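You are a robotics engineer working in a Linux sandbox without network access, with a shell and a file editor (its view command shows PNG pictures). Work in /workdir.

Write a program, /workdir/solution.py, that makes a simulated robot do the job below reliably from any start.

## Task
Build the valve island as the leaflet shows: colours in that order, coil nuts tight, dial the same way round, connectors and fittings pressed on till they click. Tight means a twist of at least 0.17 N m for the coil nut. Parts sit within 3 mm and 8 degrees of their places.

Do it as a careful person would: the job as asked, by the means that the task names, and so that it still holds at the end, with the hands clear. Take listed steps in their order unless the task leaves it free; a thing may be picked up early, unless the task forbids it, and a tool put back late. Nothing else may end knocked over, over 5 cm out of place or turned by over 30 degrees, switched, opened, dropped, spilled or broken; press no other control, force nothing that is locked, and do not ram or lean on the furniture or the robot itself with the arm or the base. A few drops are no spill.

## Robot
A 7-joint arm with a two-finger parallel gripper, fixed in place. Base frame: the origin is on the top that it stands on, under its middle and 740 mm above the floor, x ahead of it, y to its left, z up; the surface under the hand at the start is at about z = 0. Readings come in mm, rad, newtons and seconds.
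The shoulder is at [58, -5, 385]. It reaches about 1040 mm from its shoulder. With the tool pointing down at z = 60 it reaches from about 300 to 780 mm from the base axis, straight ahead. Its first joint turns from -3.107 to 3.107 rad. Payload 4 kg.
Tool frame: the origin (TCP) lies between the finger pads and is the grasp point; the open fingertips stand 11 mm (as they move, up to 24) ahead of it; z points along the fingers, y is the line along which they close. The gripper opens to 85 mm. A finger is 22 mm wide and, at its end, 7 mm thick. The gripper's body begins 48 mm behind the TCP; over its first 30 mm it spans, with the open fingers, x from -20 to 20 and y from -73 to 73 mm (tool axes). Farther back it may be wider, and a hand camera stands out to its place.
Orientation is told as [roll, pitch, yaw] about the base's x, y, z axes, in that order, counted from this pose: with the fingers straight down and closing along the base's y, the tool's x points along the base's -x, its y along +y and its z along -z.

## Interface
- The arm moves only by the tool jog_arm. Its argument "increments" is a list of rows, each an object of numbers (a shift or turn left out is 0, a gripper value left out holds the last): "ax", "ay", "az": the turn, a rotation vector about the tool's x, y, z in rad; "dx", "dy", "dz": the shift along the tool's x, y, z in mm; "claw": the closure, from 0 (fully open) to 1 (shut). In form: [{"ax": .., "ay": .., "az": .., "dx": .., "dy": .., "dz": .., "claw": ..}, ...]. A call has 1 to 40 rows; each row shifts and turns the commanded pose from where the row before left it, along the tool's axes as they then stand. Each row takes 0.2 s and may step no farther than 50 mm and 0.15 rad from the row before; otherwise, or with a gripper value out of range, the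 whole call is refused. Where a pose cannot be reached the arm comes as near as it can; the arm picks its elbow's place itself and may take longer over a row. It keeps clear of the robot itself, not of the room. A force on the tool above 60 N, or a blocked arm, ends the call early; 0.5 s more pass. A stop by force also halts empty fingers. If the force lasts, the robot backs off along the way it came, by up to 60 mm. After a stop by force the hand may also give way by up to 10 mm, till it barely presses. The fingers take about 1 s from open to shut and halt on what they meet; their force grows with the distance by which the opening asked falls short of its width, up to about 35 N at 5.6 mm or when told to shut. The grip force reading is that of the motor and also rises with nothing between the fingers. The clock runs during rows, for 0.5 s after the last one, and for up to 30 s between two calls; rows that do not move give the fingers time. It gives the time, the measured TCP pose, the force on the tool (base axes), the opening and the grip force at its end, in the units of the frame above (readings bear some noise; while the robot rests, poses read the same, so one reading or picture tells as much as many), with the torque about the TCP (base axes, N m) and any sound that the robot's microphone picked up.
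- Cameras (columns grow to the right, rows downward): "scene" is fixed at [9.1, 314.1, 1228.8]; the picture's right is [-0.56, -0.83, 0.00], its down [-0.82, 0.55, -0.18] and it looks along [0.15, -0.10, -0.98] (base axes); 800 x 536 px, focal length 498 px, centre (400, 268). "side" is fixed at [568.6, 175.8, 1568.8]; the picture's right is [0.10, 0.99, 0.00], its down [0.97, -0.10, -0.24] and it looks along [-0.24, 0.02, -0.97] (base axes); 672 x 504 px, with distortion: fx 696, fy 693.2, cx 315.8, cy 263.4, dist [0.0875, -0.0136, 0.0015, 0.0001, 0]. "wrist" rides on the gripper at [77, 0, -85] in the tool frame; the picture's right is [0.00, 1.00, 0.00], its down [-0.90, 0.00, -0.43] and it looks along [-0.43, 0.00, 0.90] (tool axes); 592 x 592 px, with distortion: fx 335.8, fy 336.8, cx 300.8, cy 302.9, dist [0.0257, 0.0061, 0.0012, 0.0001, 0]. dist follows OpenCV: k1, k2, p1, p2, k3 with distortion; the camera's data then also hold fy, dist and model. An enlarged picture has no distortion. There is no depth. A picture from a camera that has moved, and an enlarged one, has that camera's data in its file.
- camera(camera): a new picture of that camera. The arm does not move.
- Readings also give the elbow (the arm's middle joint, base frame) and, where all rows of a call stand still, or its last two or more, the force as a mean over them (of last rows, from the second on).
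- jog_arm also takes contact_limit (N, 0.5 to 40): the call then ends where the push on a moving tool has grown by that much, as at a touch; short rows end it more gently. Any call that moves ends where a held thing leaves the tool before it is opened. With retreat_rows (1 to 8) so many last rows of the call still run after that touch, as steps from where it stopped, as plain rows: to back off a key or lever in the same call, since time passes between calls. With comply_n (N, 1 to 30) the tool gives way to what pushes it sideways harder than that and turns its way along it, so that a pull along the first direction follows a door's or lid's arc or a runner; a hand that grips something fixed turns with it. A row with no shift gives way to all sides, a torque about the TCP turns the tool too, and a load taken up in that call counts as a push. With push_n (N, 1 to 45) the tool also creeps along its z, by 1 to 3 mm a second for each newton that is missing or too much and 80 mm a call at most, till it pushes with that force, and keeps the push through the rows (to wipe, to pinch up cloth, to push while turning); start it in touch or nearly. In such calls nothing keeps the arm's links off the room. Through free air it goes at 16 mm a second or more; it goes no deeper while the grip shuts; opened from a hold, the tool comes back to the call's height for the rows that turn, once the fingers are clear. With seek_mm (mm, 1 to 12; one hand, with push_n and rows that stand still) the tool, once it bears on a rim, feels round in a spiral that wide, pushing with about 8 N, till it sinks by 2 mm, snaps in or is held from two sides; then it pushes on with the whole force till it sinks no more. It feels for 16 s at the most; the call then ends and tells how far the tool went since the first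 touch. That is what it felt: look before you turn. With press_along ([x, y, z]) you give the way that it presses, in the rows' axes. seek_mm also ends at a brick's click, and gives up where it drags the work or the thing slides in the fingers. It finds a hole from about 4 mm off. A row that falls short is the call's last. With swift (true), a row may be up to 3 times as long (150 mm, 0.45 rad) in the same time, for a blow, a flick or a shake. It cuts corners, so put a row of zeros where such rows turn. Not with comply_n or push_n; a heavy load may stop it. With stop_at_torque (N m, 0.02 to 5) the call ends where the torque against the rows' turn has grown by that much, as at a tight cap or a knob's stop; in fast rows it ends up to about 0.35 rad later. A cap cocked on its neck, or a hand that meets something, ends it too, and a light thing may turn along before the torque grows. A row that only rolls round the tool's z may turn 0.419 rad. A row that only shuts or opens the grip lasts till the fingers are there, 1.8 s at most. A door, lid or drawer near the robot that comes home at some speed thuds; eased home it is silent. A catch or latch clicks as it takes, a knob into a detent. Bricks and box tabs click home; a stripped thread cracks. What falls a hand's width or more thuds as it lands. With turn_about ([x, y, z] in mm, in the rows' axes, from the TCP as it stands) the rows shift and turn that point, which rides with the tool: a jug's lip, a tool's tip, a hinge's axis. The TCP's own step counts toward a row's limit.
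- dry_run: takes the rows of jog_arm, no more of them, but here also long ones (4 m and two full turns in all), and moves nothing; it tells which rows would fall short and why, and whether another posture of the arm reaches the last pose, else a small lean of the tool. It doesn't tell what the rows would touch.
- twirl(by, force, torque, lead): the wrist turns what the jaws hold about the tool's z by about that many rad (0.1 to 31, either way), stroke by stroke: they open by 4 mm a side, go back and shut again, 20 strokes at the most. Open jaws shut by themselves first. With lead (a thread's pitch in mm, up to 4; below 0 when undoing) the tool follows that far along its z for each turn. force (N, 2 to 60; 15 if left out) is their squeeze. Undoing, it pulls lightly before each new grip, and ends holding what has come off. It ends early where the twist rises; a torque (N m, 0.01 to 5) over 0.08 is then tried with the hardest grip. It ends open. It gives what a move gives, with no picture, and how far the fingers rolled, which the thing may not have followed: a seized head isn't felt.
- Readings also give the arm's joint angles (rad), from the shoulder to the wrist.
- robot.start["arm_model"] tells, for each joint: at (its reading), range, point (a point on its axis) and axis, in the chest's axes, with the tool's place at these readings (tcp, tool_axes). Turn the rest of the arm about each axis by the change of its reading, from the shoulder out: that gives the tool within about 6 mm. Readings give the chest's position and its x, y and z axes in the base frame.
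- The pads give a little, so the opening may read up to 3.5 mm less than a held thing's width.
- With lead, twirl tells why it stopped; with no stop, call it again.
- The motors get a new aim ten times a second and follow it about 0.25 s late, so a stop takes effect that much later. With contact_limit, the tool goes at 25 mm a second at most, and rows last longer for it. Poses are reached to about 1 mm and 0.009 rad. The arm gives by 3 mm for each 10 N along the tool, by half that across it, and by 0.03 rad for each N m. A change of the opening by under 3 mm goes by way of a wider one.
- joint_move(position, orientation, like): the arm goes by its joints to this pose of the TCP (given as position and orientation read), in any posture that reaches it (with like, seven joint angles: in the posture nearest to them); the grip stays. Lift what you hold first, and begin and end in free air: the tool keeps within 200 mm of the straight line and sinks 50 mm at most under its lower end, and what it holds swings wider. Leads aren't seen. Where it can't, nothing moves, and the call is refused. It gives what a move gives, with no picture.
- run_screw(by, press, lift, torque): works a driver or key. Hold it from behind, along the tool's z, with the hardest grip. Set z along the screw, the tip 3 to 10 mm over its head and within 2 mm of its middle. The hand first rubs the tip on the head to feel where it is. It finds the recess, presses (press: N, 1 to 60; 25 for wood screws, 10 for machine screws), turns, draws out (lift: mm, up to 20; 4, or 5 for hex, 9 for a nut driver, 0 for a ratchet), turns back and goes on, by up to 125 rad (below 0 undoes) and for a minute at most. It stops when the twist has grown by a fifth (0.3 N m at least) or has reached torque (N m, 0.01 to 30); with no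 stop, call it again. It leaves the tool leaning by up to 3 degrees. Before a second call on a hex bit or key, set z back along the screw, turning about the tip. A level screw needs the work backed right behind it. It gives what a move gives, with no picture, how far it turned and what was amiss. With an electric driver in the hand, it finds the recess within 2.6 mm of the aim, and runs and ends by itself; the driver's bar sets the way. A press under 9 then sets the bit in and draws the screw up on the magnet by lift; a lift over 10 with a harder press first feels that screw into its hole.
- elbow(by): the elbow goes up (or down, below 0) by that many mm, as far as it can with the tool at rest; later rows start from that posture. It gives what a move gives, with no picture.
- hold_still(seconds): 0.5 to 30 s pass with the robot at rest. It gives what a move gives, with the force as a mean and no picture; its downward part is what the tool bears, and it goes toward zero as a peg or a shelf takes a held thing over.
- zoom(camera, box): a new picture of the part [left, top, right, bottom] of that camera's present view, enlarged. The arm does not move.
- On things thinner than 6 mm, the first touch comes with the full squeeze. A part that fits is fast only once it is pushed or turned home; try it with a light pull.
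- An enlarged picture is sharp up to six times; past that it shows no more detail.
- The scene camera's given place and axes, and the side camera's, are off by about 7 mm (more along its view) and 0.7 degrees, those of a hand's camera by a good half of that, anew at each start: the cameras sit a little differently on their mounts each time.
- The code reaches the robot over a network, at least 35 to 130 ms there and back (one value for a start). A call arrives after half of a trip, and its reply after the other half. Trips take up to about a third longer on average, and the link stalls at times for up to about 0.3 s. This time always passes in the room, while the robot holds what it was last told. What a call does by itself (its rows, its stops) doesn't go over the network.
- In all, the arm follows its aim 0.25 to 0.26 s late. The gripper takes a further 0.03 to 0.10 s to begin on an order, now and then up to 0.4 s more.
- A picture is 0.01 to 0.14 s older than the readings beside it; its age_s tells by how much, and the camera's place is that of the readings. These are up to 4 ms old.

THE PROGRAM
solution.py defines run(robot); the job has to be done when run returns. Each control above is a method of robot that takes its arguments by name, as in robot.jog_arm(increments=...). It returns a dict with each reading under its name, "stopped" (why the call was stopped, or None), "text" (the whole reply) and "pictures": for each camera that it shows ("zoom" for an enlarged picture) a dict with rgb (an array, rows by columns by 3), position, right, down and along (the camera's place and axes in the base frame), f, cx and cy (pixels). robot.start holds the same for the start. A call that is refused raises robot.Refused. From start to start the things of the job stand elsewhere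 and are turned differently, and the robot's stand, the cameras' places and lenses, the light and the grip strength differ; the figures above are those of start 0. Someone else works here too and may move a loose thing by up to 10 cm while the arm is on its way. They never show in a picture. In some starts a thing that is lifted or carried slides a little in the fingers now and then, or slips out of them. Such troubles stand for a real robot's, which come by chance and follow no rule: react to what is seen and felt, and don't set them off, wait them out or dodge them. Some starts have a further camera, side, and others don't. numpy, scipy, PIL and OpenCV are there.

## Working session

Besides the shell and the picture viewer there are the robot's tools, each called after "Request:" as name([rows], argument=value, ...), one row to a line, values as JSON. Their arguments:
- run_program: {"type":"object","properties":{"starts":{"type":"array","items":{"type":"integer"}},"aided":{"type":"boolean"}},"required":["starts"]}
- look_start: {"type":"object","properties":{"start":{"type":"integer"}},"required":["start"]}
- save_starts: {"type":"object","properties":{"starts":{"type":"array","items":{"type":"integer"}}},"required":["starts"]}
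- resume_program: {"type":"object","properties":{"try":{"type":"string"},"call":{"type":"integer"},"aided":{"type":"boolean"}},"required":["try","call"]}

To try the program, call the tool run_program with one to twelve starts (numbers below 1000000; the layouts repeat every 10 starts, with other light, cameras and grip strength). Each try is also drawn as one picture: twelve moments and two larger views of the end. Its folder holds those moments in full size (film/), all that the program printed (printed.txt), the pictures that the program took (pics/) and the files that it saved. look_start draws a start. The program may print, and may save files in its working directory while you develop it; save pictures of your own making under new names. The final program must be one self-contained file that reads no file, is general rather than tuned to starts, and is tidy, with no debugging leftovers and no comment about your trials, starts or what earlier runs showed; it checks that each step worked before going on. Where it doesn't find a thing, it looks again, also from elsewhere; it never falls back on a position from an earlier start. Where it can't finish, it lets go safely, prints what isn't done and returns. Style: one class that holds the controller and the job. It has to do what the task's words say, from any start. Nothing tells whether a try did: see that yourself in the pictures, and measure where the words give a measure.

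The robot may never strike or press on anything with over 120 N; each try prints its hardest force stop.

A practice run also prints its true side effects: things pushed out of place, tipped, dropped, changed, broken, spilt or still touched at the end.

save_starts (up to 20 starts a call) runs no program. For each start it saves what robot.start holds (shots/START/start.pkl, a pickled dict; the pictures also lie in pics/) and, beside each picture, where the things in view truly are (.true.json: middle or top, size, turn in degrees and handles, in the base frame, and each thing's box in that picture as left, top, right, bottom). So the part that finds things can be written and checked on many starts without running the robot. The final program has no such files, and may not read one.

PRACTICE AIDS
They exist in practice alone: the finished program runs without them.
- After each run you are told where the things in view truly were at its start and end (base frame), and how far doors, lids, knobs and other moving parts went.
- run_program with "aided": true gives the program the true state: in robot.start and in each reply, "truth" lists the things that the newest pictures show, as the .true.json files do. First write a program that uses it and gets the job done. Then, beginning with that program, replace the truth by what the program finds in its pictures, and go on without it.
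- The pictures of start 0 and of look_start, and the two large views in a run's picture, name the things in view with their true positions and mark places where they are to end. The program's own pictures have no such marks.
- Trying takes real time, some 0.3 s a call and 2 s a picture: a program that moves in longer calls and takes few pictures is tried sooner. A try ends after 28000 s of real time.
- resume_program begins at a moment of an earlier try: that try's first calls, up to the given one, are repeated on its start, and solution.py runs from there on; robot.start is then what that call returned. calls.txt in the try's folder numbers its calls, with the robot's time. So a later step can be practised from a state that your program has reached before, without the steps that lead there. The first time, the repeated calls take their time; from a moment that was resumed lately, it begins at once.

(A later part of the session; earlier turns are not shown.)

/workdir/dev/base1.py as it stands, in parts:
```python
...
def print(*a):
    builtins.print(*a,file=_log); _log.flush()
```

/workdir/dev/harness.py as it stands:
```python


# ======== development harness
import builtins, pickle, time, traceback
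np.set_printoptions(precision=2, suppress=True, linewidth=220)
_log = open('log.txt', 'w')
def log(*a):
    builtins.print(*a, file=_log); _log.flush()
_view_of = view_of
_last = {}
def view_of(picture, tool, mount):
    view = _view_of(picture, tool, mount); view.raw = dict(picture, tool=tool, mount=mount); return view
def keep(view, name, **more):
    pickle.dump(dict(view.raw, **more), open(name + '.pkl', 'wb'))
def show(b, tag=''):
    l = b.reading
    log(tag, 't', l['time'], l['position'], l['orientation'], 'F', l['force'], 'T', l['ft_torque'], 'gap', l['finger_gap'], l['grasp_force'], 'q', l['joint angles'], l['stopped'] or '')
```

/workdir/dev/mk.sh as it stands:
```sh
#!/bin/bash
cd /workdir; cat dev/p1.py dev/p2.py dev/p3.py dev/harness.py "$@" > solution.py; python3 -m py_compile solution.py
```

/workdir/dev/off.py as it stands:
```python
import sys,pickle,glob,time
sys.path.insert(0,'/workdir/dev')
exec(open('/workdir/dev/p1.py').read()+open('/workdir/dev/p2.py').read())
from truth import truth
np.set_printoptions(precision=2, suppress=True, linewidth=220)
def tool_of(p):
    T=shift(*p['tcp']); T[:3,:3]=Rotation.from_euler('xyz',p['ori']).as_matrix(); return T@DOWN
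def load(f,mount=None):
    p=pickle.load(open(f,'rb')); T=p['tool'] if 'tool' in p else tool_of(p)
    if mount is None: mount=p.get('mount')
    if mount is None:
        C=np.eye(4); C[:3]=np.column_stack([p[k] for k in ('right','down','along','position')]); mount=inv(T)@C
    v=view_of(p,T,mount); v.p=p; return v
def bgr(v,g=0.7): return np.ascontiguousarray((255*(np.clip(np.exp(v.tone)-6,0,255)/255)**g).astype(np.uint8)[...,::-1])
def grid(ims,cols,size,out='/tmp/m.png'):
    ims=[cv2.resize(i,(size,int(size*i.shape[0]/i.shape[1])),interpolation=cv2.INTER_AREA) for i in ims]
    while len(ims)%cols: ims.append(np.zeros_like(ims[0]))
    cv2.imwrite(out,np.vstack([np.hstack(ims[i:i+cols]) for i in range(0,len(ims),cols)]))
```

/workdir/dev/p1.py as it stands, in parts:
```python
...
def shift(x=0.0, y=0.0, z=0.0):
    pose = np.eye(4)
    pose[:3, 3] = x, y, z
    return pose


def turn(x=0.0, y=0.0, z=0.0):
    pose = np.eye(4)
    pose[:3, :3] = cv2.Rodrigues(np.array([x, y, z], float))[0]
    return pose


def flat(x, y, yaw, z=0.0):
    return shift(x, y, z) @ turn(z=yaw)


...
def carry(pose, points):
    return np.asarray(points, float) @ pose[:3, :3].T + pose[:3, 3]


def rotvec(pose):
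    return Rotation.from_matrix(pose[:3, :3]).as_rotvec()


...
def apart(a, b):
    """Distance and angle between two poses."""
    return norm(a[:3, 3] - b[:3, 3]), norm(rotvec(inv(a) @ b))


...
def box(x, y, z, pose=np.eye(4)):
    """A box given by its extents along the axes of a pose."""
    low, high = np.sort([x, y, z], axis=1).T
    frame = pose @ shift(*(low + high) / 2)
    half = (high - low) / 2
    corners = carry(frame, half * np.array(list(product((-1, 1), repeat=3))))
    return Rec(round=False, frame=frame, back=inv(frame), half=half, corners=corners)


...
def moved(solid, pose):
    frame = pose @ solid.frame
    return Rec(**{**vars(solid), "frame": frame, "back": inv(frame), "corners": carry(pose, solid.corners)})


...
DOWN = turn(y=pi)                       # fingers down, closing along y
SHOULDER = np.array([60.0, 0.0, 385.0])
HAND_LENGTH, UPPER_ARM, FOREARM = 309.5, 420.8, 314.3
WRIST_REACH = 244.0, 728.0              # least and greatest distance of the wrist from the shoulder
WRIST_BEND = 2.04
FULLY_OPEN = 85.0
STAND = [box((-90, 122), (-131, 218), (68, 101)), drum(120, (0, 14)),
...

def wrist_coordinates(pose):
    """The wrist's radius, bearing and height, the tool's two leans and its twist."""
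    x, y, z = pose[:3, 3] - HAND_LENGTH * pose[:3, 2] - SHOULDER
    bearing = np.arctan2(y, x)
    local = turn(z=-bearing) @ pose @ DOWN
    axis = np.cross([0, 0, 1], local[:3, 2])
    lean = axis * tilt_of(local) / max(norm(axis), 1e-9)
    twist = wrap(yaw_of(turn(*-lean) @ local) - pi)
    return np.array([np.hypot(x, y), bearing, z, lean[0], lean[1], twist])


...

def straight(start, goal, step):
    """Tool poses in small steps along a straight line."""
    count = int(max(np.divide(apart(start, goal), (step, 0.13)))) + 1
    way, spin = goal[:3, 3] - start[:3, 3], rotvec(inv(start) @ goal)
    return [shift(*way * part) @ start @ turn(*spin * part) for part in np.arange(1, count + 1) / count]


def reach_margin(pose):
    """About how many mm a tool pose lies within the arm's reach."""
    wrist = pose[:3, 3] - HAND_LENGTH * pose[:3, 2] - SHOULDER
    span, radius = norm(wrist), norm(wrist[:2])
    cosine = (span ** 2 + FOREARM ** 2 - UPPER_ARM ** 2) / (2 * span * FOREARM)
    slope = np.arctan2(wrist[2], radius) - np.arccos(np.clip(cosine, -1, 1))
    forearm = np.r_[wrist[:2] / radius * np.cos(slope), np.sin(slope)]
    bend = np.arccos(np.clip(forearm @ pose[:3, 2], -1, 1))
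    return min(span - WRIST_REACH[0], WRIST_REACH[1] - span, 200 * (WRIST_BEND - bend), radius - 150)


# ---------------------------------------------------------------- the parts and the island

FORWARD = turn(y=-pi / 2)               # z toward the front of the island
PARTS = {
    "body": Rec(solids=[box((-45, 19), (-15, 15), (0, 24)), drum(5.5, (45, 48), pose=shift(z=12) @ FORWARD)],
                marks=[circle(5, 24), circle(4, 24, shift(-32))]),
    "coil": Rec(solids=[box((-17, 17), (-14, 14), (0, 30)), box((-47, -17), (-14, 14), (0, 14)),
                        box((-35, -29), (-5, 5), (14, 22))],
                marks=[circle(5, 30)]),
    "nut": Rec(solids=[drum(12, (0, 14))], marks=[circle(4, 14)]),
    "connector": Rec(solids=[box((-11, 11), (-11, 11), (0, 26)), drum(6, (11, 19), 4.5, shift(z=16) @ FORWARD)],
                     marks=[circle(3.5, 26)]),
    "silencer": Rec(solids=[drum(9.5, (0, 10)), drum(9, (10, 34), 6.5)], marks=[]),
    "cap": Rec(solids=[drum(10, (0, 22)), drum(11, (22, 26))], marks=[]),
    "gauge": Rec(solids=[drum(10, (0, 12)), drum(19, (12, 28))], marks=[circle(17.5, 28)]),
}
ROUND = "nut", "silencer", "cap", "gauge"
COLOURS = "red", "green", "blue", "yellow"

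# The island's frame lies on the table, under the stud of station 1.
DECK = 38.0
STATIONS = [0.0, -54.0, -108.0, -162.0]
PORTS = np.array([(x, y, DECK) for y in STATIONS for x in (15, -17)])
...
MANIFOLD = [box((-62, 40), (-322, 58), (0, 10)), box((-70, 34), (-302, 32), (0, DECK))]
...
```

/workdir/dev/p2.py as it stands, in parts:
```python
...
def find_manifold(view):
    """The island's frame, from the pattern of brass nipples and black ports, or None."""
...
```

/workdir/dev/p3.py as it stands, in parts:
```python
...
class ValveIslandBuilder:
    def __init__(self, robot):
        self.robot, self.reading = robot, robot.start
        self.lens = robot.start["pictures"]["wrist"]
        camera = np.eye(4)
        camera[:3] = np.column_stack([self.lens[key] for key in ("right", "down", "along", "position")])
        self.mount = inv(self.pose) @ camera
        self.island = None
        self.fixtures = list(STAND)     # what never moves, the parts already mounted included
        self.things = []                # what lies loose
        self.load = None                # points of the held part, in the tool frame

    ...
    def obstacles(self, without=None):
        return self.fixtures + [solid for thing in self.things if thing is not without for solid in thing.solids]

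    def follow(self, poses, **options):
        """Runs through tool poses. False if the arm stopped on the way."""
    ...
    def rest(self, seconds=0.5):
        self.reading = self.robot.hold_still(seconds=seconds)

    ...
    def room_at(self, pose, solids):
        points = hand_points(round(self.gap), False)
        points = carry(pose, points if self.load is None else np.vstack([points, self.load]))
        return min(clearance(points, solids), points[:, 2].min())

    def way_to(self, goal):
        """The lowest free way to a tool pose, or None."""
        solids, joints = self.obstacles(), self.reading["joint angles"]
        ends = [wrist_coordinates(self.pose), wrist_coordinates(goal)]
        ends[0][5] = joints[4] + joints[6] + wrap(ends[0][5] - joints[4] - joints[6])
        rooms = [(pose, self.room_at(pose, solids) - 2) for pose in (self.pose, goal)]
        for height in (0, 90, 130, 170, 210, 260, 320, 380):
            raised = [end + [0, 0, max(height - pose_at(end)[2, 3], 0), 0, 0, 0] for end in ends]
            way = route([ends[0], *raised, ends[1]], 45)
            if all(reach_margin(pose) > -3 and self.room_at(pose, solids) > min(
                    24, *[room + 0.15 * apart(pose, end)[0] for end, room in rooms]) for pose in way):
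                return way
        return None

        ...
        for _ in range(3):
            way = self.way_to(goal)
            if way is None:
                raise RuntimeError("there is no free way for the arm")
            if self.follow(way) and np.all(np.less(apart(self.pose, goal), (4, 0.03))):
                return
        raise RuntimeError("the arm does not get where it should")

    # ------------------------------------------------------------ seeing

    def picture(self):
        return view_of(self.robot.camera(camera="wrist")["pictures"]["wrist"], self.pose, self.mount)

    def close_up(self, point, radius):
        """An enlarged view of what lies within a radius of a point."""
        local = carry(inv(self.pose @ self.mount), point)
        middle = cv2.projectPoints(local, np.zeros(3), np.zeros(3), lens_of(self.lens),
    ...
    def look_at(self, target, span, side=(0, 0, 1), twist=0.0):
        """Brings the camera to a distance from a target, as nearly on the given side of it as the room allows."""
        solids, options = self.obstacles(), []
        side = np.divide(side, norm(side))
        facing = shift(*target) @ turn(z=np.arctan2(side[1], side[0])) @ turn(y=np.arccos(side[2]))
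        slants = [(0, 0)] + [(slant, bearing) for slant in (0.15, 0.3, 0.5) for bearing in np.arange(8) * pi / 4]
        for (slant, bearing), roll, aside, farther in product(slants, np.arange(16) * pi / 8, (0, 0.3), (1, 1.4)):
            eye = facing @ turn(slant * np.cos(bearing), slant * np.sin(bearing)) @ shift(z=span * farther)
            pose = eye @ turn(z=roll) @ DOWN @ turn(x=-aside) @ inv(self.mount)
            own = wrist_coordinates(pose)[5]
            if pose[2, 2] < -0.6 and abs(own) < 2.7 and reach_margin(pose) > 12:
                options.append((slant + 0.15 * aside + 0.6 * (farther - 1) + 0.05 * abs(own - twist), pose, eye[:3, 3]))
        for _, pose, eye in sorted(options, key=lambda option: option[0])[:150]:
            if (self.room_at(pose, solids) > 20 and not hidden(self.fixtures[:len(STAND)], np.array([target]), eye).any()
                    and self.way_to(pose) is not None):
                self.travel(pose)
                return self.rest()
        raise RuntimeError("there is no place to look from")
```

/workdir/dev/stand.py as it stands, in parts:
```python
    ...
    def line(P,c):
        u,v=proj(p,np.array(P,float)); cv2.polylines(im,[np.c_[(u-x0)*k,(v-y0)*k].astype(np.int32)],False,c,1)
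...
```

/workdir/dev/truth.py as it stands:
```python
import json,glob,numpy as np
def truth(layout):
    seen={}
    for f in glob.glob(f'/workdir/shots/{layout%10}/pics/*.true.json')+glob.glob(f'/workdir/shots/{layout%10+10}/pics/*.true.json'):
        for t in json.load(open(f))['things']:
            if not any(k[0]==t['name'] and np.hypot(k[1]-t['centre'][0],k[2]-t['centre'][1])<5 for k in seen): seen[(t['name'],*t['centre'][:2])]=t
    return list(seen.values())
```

View /tmp/m.png

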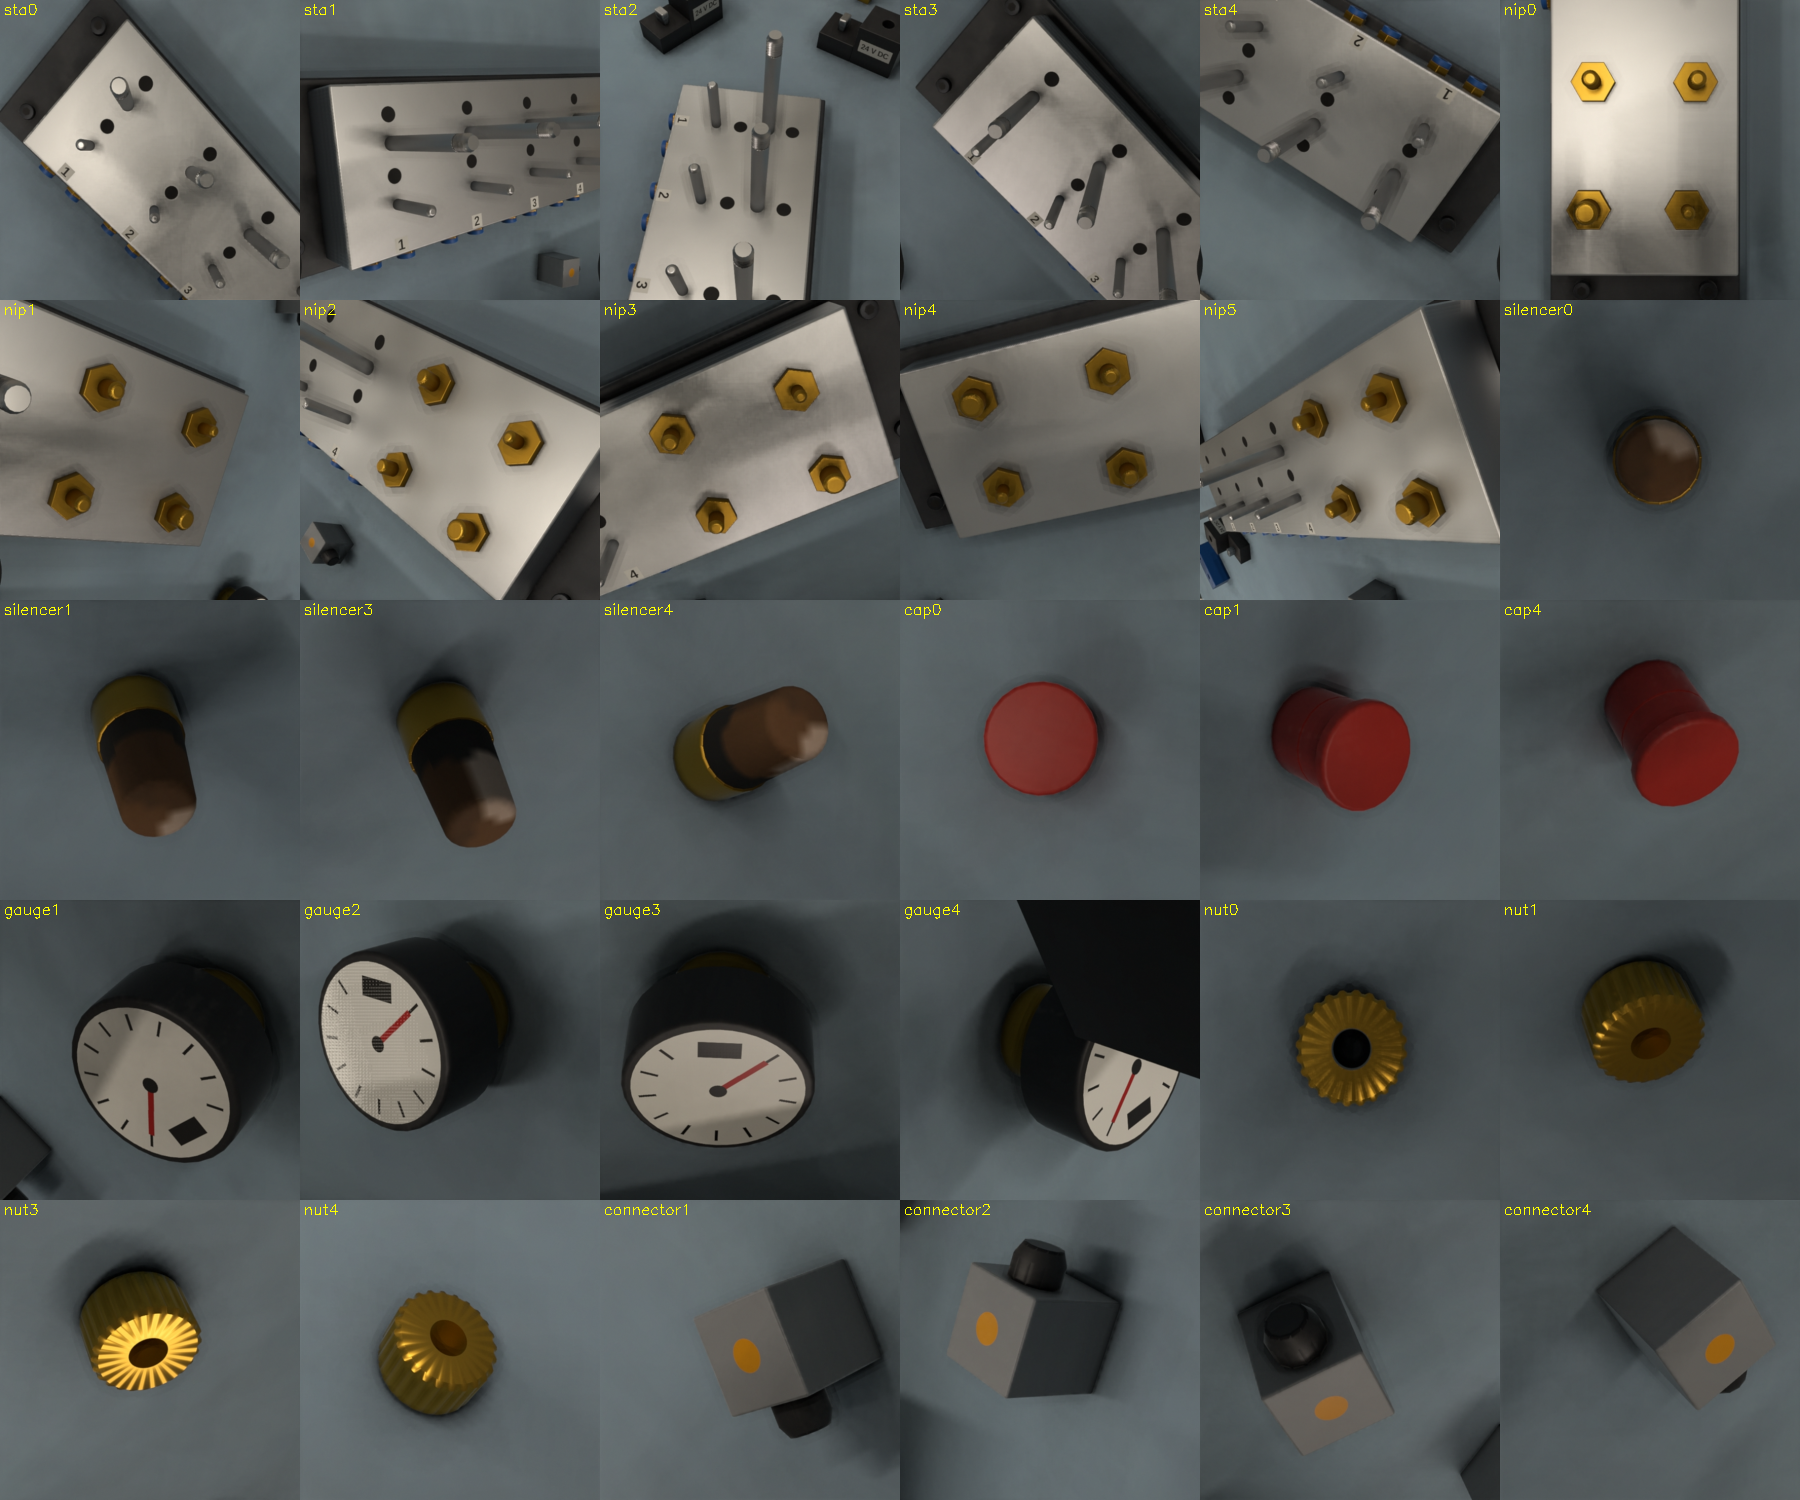

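```bash
cd /workdir; python3 - <<'E'
s=open('dev/p1.py').read()
a=s.index('def wrist_coordinates'); b=s.index('# ---------------------------------------------------------------- the parts')
s=s[:a]+'''def straight(start, goal, step):
    """Tool poses in small steps along a straight line."""
    count = int(max(np.divide(apart(start, goal), (step, 0.13)))) + 1
    way, spin = goal[:3, 3] - start[:3, 3], rotvec(inv(start) @ goal)
    return [shift(*way * part) @ start @ turn(*spin * part) for part in np.arange(1, count + 1) / count]


def arm_of(start):
    """The arm's joints and its tool, in the base frame."""
    model, chest = start["arm_model"], frame(*start["chest axes"], start["chest position"])
    axes = np.array(model["axis"]) @ chest[:3, :3].T
    return Rec(at=np.array(model["at"]), range=np.array(model["range"]), points=carry(chest, model["point"]),
               axes=axes / norm(axes, axis=1, keepdims=True), tool=chest @ frame(*model["tool_axes"], model["tcp"]))


def tool_at(arm, joints):
    """The tool's pose at joint angles, and how it moves with each of them."""
    chain, axes, points = np.eye(4), [], []
    for axis, point, angle in zip(arm.axes, arm.points, joints - arm.at):
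        axes.append(chain[:3, :3] @ axis)
        points.append(carry(chain, point))
        link = turn(*axis * angle)
        link[:3, 3] = point - link[:3, :3] @ point
        chain = chain @ link
    tool = chain @ arm.tool
    return tool, np.c_[np.cross(axes, tool[:3, 3] - points), axes].T


def upright_posture(pose):
    """Rough joint angles for a tool pose with the elbow straight up, or None if the wrist cannot be there."""
    x, y, z = pose[:3, 3] - HAND_LENGTH * pose[:3, 2] - SHOULDER
    span, bearing = np.sqrt(x * x + y * y + z * z), np.arctan2(y, x)
    if not WRIST_REACH[0] < span < WRIST_REACH[1] or abs(bearing) > 2.3:
        return None
    elbow = np.arccos((span ** 2 - UPPER_ARM ** 2 - FOREARM ** 2) / (2 * UPPER_ARM * FOREARM))
    shoulder = np.arccos(z / span) - np.arcsin(FOREARM * np.sin(elbow) / span)
    local = turn(z=-bearing) @ pose
    pitch = pi - np.arctan2(local[0, 2], -local[2, 2])
    twist = np.arctan2(local[1, 0] + local[0, 1], local[0, 0] - local[1, 1])
    return np.array([bearing, shoulder, 0, elbow, 0, pitch - shoulder - elbow, twist])


def posture_for(arm, pose):
    """The joint angles nearest to the upright posture that reach a tool pose, or None."""
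    wanted = upright_posture(pose)
    if wanted is None or wanted[1] < 0.1:
        return None
    joints, weights = wanted.copy(), np.array([1, 1, 1, 300, 300, 300])
    leaning = np.diag([0.3, 0.1, 0.6, 0.1, 0.5, 0.1, 0.2 + 2 * max(abs(wanted[6]) - 2.2, 0)])
    for _ in range(25):
        tool, slopes = tool_at(arm, joints)
        miss = np.r_[pose[:3, 3] - tool[:3, 3], rotvec(pose @ inv(tool))] * weights
        step = np.linalg.lstsq(np.vstack([slopes * weights[:, None], 2 * leaning, 0.7 * np.eye(7)]),
                               np.r_[miss, 2 * leaning @ (wanted - joints), np.zeros(7)], rcond=None)[0]
        joints += step * min(1, 0.3 / (np.abs(step).max() + 1e-9))
        if np.abs(step).max() < 2e-3:
            break
    room = np.minimum(joints - arm.range[:, 0], arm.range[:, 1] - joints)
    return joints if norm(miss) < 1 and (room > [0.3, 0.2, 1.4, 0.002, 1.2, 0.05, 0.08]).all() else None


'''+s[b:]
s=s.replace('''def flat(x, y, yaw''','''def frame(x_axis, y_axis, z_axis, origin):
    return np.vstack([np.column_stack([x_axis, y_axis, z_axis, origin]), [0, 0, 0, 1]])


def flat(x, y, yaw''')
s=s.replace('''    frame = pose @ shift(*(low + high) / 2)
    half = (high - low) / 2
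    corners = carry(frame, half * np.array(list(product((-1, 1), repeat=3))))
    return Rec(round=False, frame=frame, back=inv(frame), half=half, corners=corners)''','''    middle = pose @ shift(*(low + high) / 2)
    half = (high - low) / 2
    corners = carry(middle, half * np.array(list(product((-1, 1), repeat=3))))
    return Rec(round=False, frame=middle, back=inv(middle), half=half, corners=corners)''')
s=s.replace('''    frame = pose @ solid.frame
    return Rec(**{**vars(solid), "frame": frame, "back": inv(frame),''','''    middle = pose @ solid.frame
    return Rec(**{**vars(solid), "frame": middle, "back": inv(middle),''')
s=s.replace("WRIST_BEND = 2.04\n","").replace("WRIST_REACH = 244.0, 728.0 ","WRIST_REACH = 243.0, 725.0 ")
open('dev/p1.py','w').write(s)

s=open('dev/p3.py').read()
s=s.replace('''        camera = np.eye(4)
        camera[:3] = np.column_stack([self.lens[key] for key in ("right", "down", "along", "position")])
        self.mount = inv(self.pose) @ camera
''','''        self.mount = inv(self.pose) @ frame(*[self.lens[key] for key in ("right", "down", "along", "position")])
        self.arm = arm_of(robot.start)
''')
a=s.index('    def way_to'); b=s.index('    # ------------------------------------------------------------ seeing')
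s=s[:a]+'''    def raised(self, pose, height):
        """The posture that holds the tool as it is, but no lower than a height."""
        away = pose[:3, 3] - SHOULDER
        for out in (0, 12, 30, 60, 100):
            joints = posture_for(self.arm, shift(*away[:2] * out / norm(away[:2]), max(height - pose[2, 3], 0)) @ pose)
            if joints is not None:
                return joints
        return None

    def way_to(self, goal):
        """The postures of the lowest free way to a tool pose, or None."""
        solids, first, last = self.obstacles(), np.array(self.reading["joint angles"]), posture_for(self.arm, goal)
        if last is None:
            return None
        ends = [(pose, self.room_at(pose, solids) - 3) for pose in (self.pose, goal)]

        def free(start, end):
            for joints in np.linspace(start, end, int(np.abs(end - start).max() / 0.06) + 3)[1:]:
                pose = tool_at(self.arm, joints)[0]
                if self.room_at(pose, solids) < min(24, *[room + 0.15 * apart(pose, at)[0] for at, room in ends]):
                    return False
            return True

        for height in (0, 90, 130, 170, 210, 260, 320, 380):
            stops = [first] + [self.raised(pose, height) for pose, _ in ends if pose[2, 3] < height - 15] + [last]
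            if all(stop is not None for stop in stops) and all(map(free, stops, stops[1:])):
                return [joints for start, end in zip(stops, stops[1:])
                        for joints in np.linspace(start, end, int(np.abs(end - start)[:4].max() / 1.1) + 2)[1:]]
        return None

    def travel(self, goal):
        """Goes to a tool pose through free air, with the elbow up."""
        way = self.way_to(goal)
        if way is None:
            raise RuntimeError("there is no free way for the arm")
        for joints in way:
            pose = goal if joints is way[-1] else tool_at(self.arm, joints)[0]
            angles = Rotation.from_matrix((pose @ DOWN)[:3, :3]).as_euler("xyz")
            self.reading = self.robot.joint_move(position=pose[:3, 3].tolist(), orientation=angles.tolist(), like=joints.tolist())
            if self.reading["stopped"] or np.greater(apart(self.pose, pose), (6, 0.05)).any():
                raise RuntimeError("the arm was stopped on its way")

'''+s[b:]
s=s.replace('''            own = wrist_coordinates(pose)[5]
            if pose[2, 2] < -0.6 and abs(own) < 2.7 and reach_margin(pose) > 12:
                options.append((slant + 0.15 * aside + 0.6 * (farther - 1) + 0.05 * abs(own - twist), pose, eye[:3, 3]))''','''            joints = upright_posture(pose) if pose[2, 2] < -0.6 else None
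            if joints is not None and joints[1] > 0.15 and joints[3] < 2.5 and abs(joints[6]) < 2.7:
                options.append((slant + 0.15 * aside + 0.6 * (farther - 1) + 0.05 * abs(joints[6] - twist), pose, eye[:3, 3]))''')
open('dev/p3.py','w').write(s)
E
cat >> dev/harness.py <<'E'
class Spy:
    def __init__(s, robot): s._r = robot; s.n = 0; s.verbose = False
    def __getattr__(s, k):
        f = getattr(s._r, k)
        if k in ('start', 'Refused') or not callable(f): return f
        def call(**a):
            s.n += 1
            try: l = f(**a)
            except s._r.Refused as e:
                log('   REFUSED', s.n, k, {x: y for x, y in a.items() if x != 'increments'}, e); raise
            if 'position' in l:
                extra = [x for x in l['text'].split('\n') if x.split(':')[0] not in ('time', 'position', 'orientation', 'force', 'ft_torque', 'finger_gap', 'grasp_force', 'joint angles', 'elbow', 'chest position', 'chest axes') and x.strip()]
                opts = {x: (np.round(y, 2).tolist() if not isinstance(y, bool) else y) for x, y in a.items() if x not in ('increments', 'position', 'orientation', 'like')}
                dq = '' if 'like' not in a else f"dq {np.abs(np.array(a['like']) - l['joint angles']).max():.2f}"
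                if s.verbose or l['stopped']:
                    log(f'   {s.n} {k} {len(a.get("increments", []))}', opts or '', 't', l['time'], l['position'], l['orientation'], 'F', l['force'], 'T', l['ft_torque'], 'gap', l['finger_gap'], l['grasp_force'], 'q', np.round(l['joint angles'], 2).tolist(), dq, l['stopped'] or '', ' | '.join(extra))
            return l
        return call
def start(robot, job, verbose=True):
    spy = Spy(robot); spy.verbose = verbose
    b = ValveIslandBuilder(spy); t = time.time()
    try: job(b)
    except Exception: log(traceback.format_exc())
    log('real seconds', round(time.time() - t), 'cpu', round(time.process_time()))
E
cat > dev/e1.py <<'E'

def run(robot): start(robot, job)
def job(b):
    b.fixtures.append(box((430, 700), (-110, 370), (0, 275)))
    b.travel(shift(60) @ turn(z=0.4) @ flat(320, 0, pi, 340) @ DOWN); b.rest()
    m = find_manifold(b.picture()); log(m)
    b.fixtures += [moved(s, m) for s in MANIFOLD]
    def multi(name, P, span, radius, views):
        for k, (side, twist) in enumerate(views):
            try:
                t = time.time(); b.look_at(P, span, side, twist); log(f'{name}{k} {time.time()-t:.1f}')
                keep(b.close_up(P, radius), f'{name}{k}')
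            except (RuntimeError, b.robot.Refused) as e: log(name, k, e)
    V = [((0, 0, 1), 0), ((0.1, 0.8, 1), -1.5), ((0.1, -0.8, 1), 1.5), ((0.55, 0, 1), 0), ((-0.4, 0.1, 1), 2.5)]
    multi('stc', carry(m, (-10, -81, 55)), 220, 80, V)
    V = [((0, 0, 1), 0), ((0.2, 1.0, 1), -1.5), ((0.2, -1.0, 1), 1.5), ((1.0, -0.3, 1), 0), ((-1.0, 0.1, 1), 2.5)]
    multi('body', np.array([373, 524, 12.]), 190, 48, V)
    multi('coil', np.array([218, 440, 12.]), 190, 48, V)
    goal = flat(330, 330, pi, 180) @ DOWN
    b.travel(goal)
    rng = np.random.default_rng(0); b.robot.verbose = False
    for k in range(6):
        g = shift(*rng.uniform(-3, 3, 3)) @ goal
        for j in range(4):
            b.follow([g]); e = inv(g) @ b.pose; log('settle', k, j, e[:3, 3], rotvec(e) * 1000)
E
cat > /tmp/t.py <<'E'
exec(open('/workdir/dev/off.py').read())
arm=arm_of(pickle.load(open('shots/0/start.pkl','rb')))
for p in [flat(302,0,pi,117),flat(302,0,pi,80),flat(302,100,pi+1,117),flat(302,100,pi,117)@turn(x=0.3),flat(559,639,pi+0.8,20),flat(141,-70,pi-0.7,25)@turn(y=-0.45),flat(141,-70,pi,25)@turn(y=-0.55),flat(400,0,0.3,20),flat(265,0,pi,70)@turn(y=-.16),flat(265,0,pi/2,70)@turn(x=.16),flat(265,0,pi/2,70)@turn(x=-.16)]:
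    t=time.time(); print(upright_posture(p@DOWN),posture_for(arm,p@DOWN),round(time.time()-t,3))
E
python3 /tmp/t.py; dev/mk.sh dev/e1.py
```

```text
[-0.    0.57  0.    2.52  0.    0.05 -0.  ] [-0.01  0.56 -0.    2.52  0.    0.05  0.  ] 0.001
None None 0.0
[0.39 0.57 0.   2.46 0.   0.11 0.61] [ 0.39  0.57 -0.    2.46  0.    0.11  0.61] 0.001
[ 0.67  0.64  0.    2.32  0.    0.37 -0.67] [ 0.86  0.65  0.26  2.33  0.24  0.37 -0.86] 0.001
None None 0.0
[-0.71  1.06  0.    2.49  0.    0.04  0.01] [-0.71  1.06  0.01  2.49  0.    0.04  0.01] 0.001
[-0.28  1.09  0.    2.44  0.    0.14  0.28] [-0.16  1.09  0.15  2.45  0.03  0.14  0.24] 0.001
[-0.    0.91  0.    2.21  0.    0.03 -2.84] [-0.    0.91 -0.    2.21  0.    0.03 -2.84] 0.001
[-0.    0.77  0.    2.49  0.    0.04 -0.  ] [-0.    0.77  0.    2.5   0.    0.04  0.  ] 0.001
[-0.    0.77  0.    2.49  0.    0.04 -1.57] [-0.    0.77  0.    2.5   0.    0.04 -1.57] 0.001
None None 0.0
```

Request:
run_program(starts=[0])

```text
start 0: the program ran to its end; ended at 0 s after 0 calls; force stops 0; side effects: none; picture: runs/011_start0/film.png
truly, at the start (base frame, mm): valve body middle [174.0, 583.0, 12.0], turned 109.0 degrees; solenoid coil middle [76.0, 306.0, 15.0], turned -141.0 degrees; valve body middle [519.0, 460.0, 12.0], turned -158.0 degrees; solenoid coil middle [365.0, 431.0, 15.0], turned -114.0 degrees; valve body middle [306.0, 654.0, 12.0], turned 171.0 degrees; solenoid coil middle [218.0, 440.0, 15.0], turned -40.0 degrees; valve body middle [373.0, 524.0, 12.0], turned -28.0 degrees; solenoid coil middle [424.0, 684.0, 15.0], turned 15.0 degrees; coil nut middle [379.0, -239.0, 7.0], turned 104.0 degrees; coil connector middle [178.0, 146.0, 13.0], turned -12.0 degrees; coil nut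 middle [489.0, -114.0, 7.0], turned -155.0 degrees; coil connector middle [68.0, -192.0, 13.0], turned 30.0 degrees; coil nut middle [222.0, -257.0, 7.0], turned 163.0 degrees; coil connector middle [407.0, -49.0, 13.0], turned -68.0 degrees; coil nut middle [322.0, -290.0, 7.0], turned 68.0 degrees; coil connector middle [157.0, -175.0, 13.0], turned 78.0 degrees
truly, at the end (base frame, mm): valve body middle [174.0, 583.0, 12.0], turned 109.0 degrees; solenoid coil middle [76.0, 306.0, 15.0], turned -141.0 degrees; valve body middle [519.0, 460.0, 12.0], turned -158.0 degrees; solenoid coil middle [365.0, 431.0, 15.0], turned -114.0 degrees; valve body middle [306.0, 654.0, 12.0], turned 171.0 degrees; solenoid coil middle [218.0, 440.0, 15.0], turned -40.0 degrees; valve body middle [373.0, 524.0, 12.0], turned -28.0 degrees; solenoid coil middle [424.0, 684.0, 15.0], turned 15.0 degrees; coil nut middle [379.0, -239.0, 7.0], turned 104.0 degrees; coil connector middle [178.0, 146.0, 13.0], turned -12.0 degrees; coil nut middle [489.0, -114.0, 7.0], turned -155.0 degrees; coil connector middle [68.0, -192.0, 13.0], turned 30.0 degrees; coil nut middle [222.0, -257.0, 7.0], turned 163.0 degrees; coil connector middle [407.0, -49.0, 13.0], turned -68.0 degrees; coil nut middle [322.0, -290.0, 7.0], turned 68.0 degrees; coil connector middle [157.0, -175.0, 13.0], turned 78.0 degrees
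```

```bash
cd /workdir; grep -v hold_still runs/011_start0/log.txt | sed 's/F \[.*gap/gap/' | cut -c1-230
```

```text
Traceback (most recent call last):
  File "solution.py", line 695, in start
    try: job(b)
         ~~~^^^
  File "solution.py", line 702, in job
    b.travel(shift(60) @ turn(z=0.4) @ flat(320, 0, pi, 340) @ DOWN); b.rest()
    ~~~~~~~~^^^^^^^^^^^^^^^^^^^^^^^^^^^^^^^^^^^^^^^^^^^^^^^^^^^^^^^^
  File "solution.py", line 612, in travel
    raise RuntimeError("there is no free way for the arm")
RuntimeError: there is no free way for the arm

real seconds 0 cpu 0
```

```bash
cd /workdir; cat > /tmp/t.py <<'E'
exec(open('/workdir/dev/off.py').read()); exec(open('/workdir/dev/p3.py').read())
b=ValveIslandBuilder(Rec(start=pickle.load(open('shots/0/start.pkl','rb'))))
b.fixtures.append(box((430, 700), (-110, 370), (0, 275)))
g=shift(60) @ turn(z=0.4) @ flat(320, 0, pi, 340) @ DOWN
print(upright_posture(g),posture_for(b.arm,g),b.room_at(g,b.fixtures),b.room_at(b.pose,b.fixtures))
for q in np.linspace(b.reading['joint angles'],posture_for(b.arm,g) if posture_for(b.arm,g) is not None else upright_posture(g),8):
    p=tool_at(b.arm,q)[0]; print(p[:3,3],b.room_at(p,b.fixtures))
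E
python3 /tmp/t.py
```

```text
[ 0.4   0.11  0.    1.97  0.    1.06 -0.  ] [ 0.4   0.11  0.    1.97 -0.    1.06  0.  ] 30 14.0
[511.88  67.64 300.04] 14.09894156643469
[483.49  80.17 295.4 ] 6.142852890251277
[457.27  88.74 296.  ] 4.470377281088872
[433.29  95.34 300.73] 8.661032135453468
[411.34 101.44 308.45] 18.17424045722771
[391.11 108.03 318.07] 30
[372.32 115.67 328.77] 30
[354.74 124.61 340.  ] 30
```

```bash
cd /workdir; python3 - <<'E'
s=open('dev/p3.py').read()
s=s.replace('''            stops = [first] + [self.raised(pose, height) for pose, _ in ends if pose[2, 3] < height - 15] + [last]
            if all(stop is not None for stop in stops) and all(map(free, stops, stops[1:])):''','''            stops = [self.raised(pose, height) for pose, _ in ends if pose[2, 3] < height - 15]
            stops = [first] + [stop for stop in stops if stop is not None] + [last]
            if all(map(free, stops, stops[1:])):''')
open('dev/p3.py','w').write(s)
E
cat >> /tmp/t.py <<'E'
print(b.way_to(g))
E
python3 /tmp/t.py | tail -1; dev/mk.sh dev/e1.py
```

```text
None
```

Request:
run_program(starts=[0])

```text
start 0: the program ran to its end; ended at 0 s after 0 calls; force stops 0; side effects: none; picture: runs/012_start0/film.png
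truly, at the start (base frame, mm): valve body middle [174.0, 583.0, 12.0], turned 109.0 degrees; solenoid coil middle [76.0, 306.0, 15.0], turned -141.0 degrees; valve body middle [519.0, 460.0, 12.0], turned -158.0 degrees; solenoid coil middle [365.0, 431.0, 15.0], turned -114.0 degrees; valve body middle [306.0, 654.0, 12.0], turned 171.0 degrees; solenoid coil middle [218.0, 440.0, 15.0], turned -40.0 degrees; valve body middle [373.0, 524.0, 12.0], turned -28.0 degrees; solenoid coil middle [424.0, 684.0, 15.0], turned 15.0 degrees; coil nut middle [379.0, -239.0, 7.0], turned 104.0 degrees; coil connector middle [178.0, 146.0, 13.0], turned -12.0 degrees; coil nut middle [489.0, -114.0, 7.0], turned -155.0 degrees; coil connector middle [68.0, -192.0, 13.0], turned 30.0 degrees; coil nut middle [222.0, -257.0, 7.0], turned 163.0 degrees; coil connector middle [407.0, -49.0, 13.0], turned -68.0 degrees; coil nut middle [322.0, -290.0, 7.0], turned 68.0 degrees; coil connector middle [157.0, -175.0, 13.0], turned 78.0 degrees
truly, at the end (base frame, mm): valve body middle [174.0, 583.0, 12.0], turned 109.0 degrees; solenoid coil middle [76.0, 306.0, 15.0], turned -141.0 degrees; valve body middle [519.0, 460.0, 12.0], turned -158.0 degrees; solenoid coil middle [365.0, 431.0, 15.0], turned -114.0 degrees; valve body middle [306.0, 654.0, 12.0], turned 171.0 degrees; solenoid coil middle [218.0, 440.0, 15.0], turned -40.0 degrees; valve body middle [373.0, 524.0, 12.0], turned -28.0 degrees; solenoid coil middle [424.0, 684.0, 15.0], turned 15.0 degrees; coil nut middle [379.0, -239.0, 7.0], turned 104.0 degrees; coil connector middle [178.0, 146.0, 13.0], turned -12.0 degrees; coil nut middle [489.0, -114.0, 7.0], turned -155.0 degrees; coil connector middle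 [68.0, -192.0, 13.0], turned 30.0 degrees; coil nut middle [222.0, -257.0, 7.0], turned 163.0 degrees; coil connector middle [407.0, -49.0, 13.0], turned -68.0 degrees; coil nut middle [322.0, -290.0, 7.0], turned 68.0 degrees; coil connector middle [157.0, -175.0, 13.0], turned 78.0 degrees
```

```bash
cd /workdir; grep -v hold_still runs/012_start0/log.txt | sed 's/F \[.*gap/gap/' | cut -c1-200
```

```text
Traceback (most recent call last):
  File "solution.py", line 696, in start
    try: job(b)
         ~~~^^^
  File "solution.py", line 703, in job
    b.travel(shift(60) @ turn(z=0.4) @ flat(320, 0, pi, 340) @ DOWN); b.rest()
    ~~~~~~~~^^^^^^^^^^^^^^^^^^^^^^^^^^^^^^^^^^^^^^^^^^^^^^^^^^^^^^^^
  File "solution.py", line 613, in travel
    raise RuntimeError("there is no free way for the arm")
RuntimeError: there is no free way for the arm

real seconds 0 cpu 0
```

```bash
cd /workdir; python3 - <<'E'
s=open('dev/p1.py').read()
s=s.replace('''def posture_for(arm, pose):
    """The joint angles nearest to the upright posture that reach a tool pose, or None."""
    wanted = upright_posture(pose)
    if wanted is None or wanted[1] < 0.1:
        return None
''','''def posture_for(arm, pose, near=None):
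    """The joint angles that reach a tool pose and lie nearest to the given ones or the upright posture, or None."""
    wanted = upright_posture(pose)
    if wanted is None or wanted[1] < 0.08:
        return None
    wanted = wanted if near is None else near
''')
s=s.replace('''    return joints if norm(miss) < 1 and (room > [0.3, 0.2, 1.4, 0.002, 1.2, 0.05, 0.08]).all() else None''','''    needed = [0.3, 0.2, 1.4, 0.002, 1.2, 0.05, 0.08] if near is None else 0
    return joints if norm(miss) < 1 and (room > needed).all() else None''')
open('dev/p1.py','w').write(s)
s=open('dev/p3.py').read()
s=s.replace('''    def raised(self, pose, height):
        """The posture that holds the tool as it is, but no lower than a height."""
        away = pose[:3, 3] - SHOULDER
        for out in (0, 12, 30, 60, 100):
            joints = posture_for(self.arm, shift(*away[:2] * out / norm(away[:2]), max(height - pose[2, 3], 0)) @ pose)
            if joints is not None:
                return joints
        return None
''','''    def raised(self, joints, height):
        """A posture like the given one with the tool lifted to a height, as a list of one or none."""
        pose = tool_at(self.arm, joints)[0]
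        outward = np.array([np.cos(joints[0]), np.sin(joints[0])])
        for out in (0, 12, 30, -30, 60, 100) if pose[2, 3] < height - 15 else ():
            lifted = posture_for(self.arm, shift(*outward * out, height - pose[2, 3]) @ pose, joints)
            if lifted is not None:
                return [lifted]
        return []
''')
s=s.replace('''            stops = [self.raised(pose, height) for pose, _ in ends if pose[2, 3] < height - 15]
            stops = [first] + [stop for stop in stops if stop is not None] + [last]
''','''            stops = [first, *self.raised(first, height), *self.raised(last, height), last]
''')
open('dev/p3.py','w').write(s)
E
python3 /tmp/t.py | tail -2; dev/mk.sh dev/e1.py
```

```text
[354.74 124.61 340.  ] 30
[array([-0.49,  0.6 , -1.1 ,  1.45,  0.54,  1.42,  2.52]), array([-0.05,  0.35, -0.55,  1.65,  0.27,  1.31,  1.26]), array([ 0.4 ,  0.09,  0.  ,  1.85, -0.  ,  1.2 ,  0.  ]), array([ 0.4 ,  0.11,  0.  ,  1.97, -0.  ,  1.06,  0.  ])]
```

Request:
run_program(starts=[0])

```text
start 0: the program ran to its end; ended at 195 s after 105 calls; force stops 0; side effects: none; picture: runs/013_start0/film.png
truly, at the start (base frame, mm): valve body middle [174.0, 583.0, 12.0], turned 109.0 degrees; solenoid coil middle [76.0, 306.0, 15.0], turned -141.0 degrees; valve body middle [519.0, 460.0, 12.0], turned -158.0 degrees; solenoid coil middle [365.0, 431.0, 15.0], turned -114.0 degrees; valve body middle [306.0, 654.0, 12.0], turned 171.0 degrees; solenoid coil middle [218.0, 440.0, 15.0], turned -40.0 degrees; valve body middle [373.0, 524.0, 12.0], turned -28.0 degrees; solenoid coil middle [424.0, 684.0, 15.0], turned 15.0 degrees; coil nut middle [379.0, -239.0, 7.0], turned 104.0 degrees; coil connector middle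 [178.0, 146.0, 13.0], turned -12.0 degrees; coil nut middle [489.0, -114.0, 7.0], turned -155.0 degrees; coil connector middle [68.0, -192.0, 13.0], turned 30.0 degrees; coil nut middle [222.0, -257.0, 7.0], turned 163.0 degrees; coil connector middle [407.0, -49.0, 13.0], turned -68.0 degrees; coil nut middle [322.0, -290.0, 7.0], turned 68.0 degrees; coil connector middle [157.0, -175.0, 13.0], turned 78.0 degrees
truly, at the end (base frame, mm): valve body middle [174.0, 583.0, 12.0], turned 109.0 degrees; solenoid coil middle [76.0, 306.0, 15.0], turned -141.0 degrees; valve body middle [519.0, 460.0, 12.0], turned -158.0 degrees; solenoid coil middle [365.0, 431.0, 15.0], turned -114.0 degrees; valve body middle [306.0, 654.0, 12.0], turned 171.0 degrees; solenoid coil middle [218.0, 440.0, 15.0], turned -40.0 degrees; valve body middle [373.0, 524.0, 12.0], turned -28.0 degrees; solenoid coil middle [424.0, 684.0, 15.0], turned 15.0 degrees; coil nut middle [379.0, -239.0, 7.0], turned 104.0 degrees; coil connector middle [178.0, 146.0, 13.0], turned -12.0 degrees; coil nut middle [489.0, -114.0, 7.0], turned -155.0 degrees; coil connector middle [68.0, -192.0, 13.0], turned 30.0 degrees; coil nut middle [222.0, -257.0, 7.0], turned 163.0 degrees; coil connector middle [407.0, -49.0, 13.0], turned -68.0 degrees; coil nut middle [322.0, -290.0, 7.0], turned 68.0 degrees; coil connector middle [157.0, -175.0, 13.0], turned 78.0 degrees
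```

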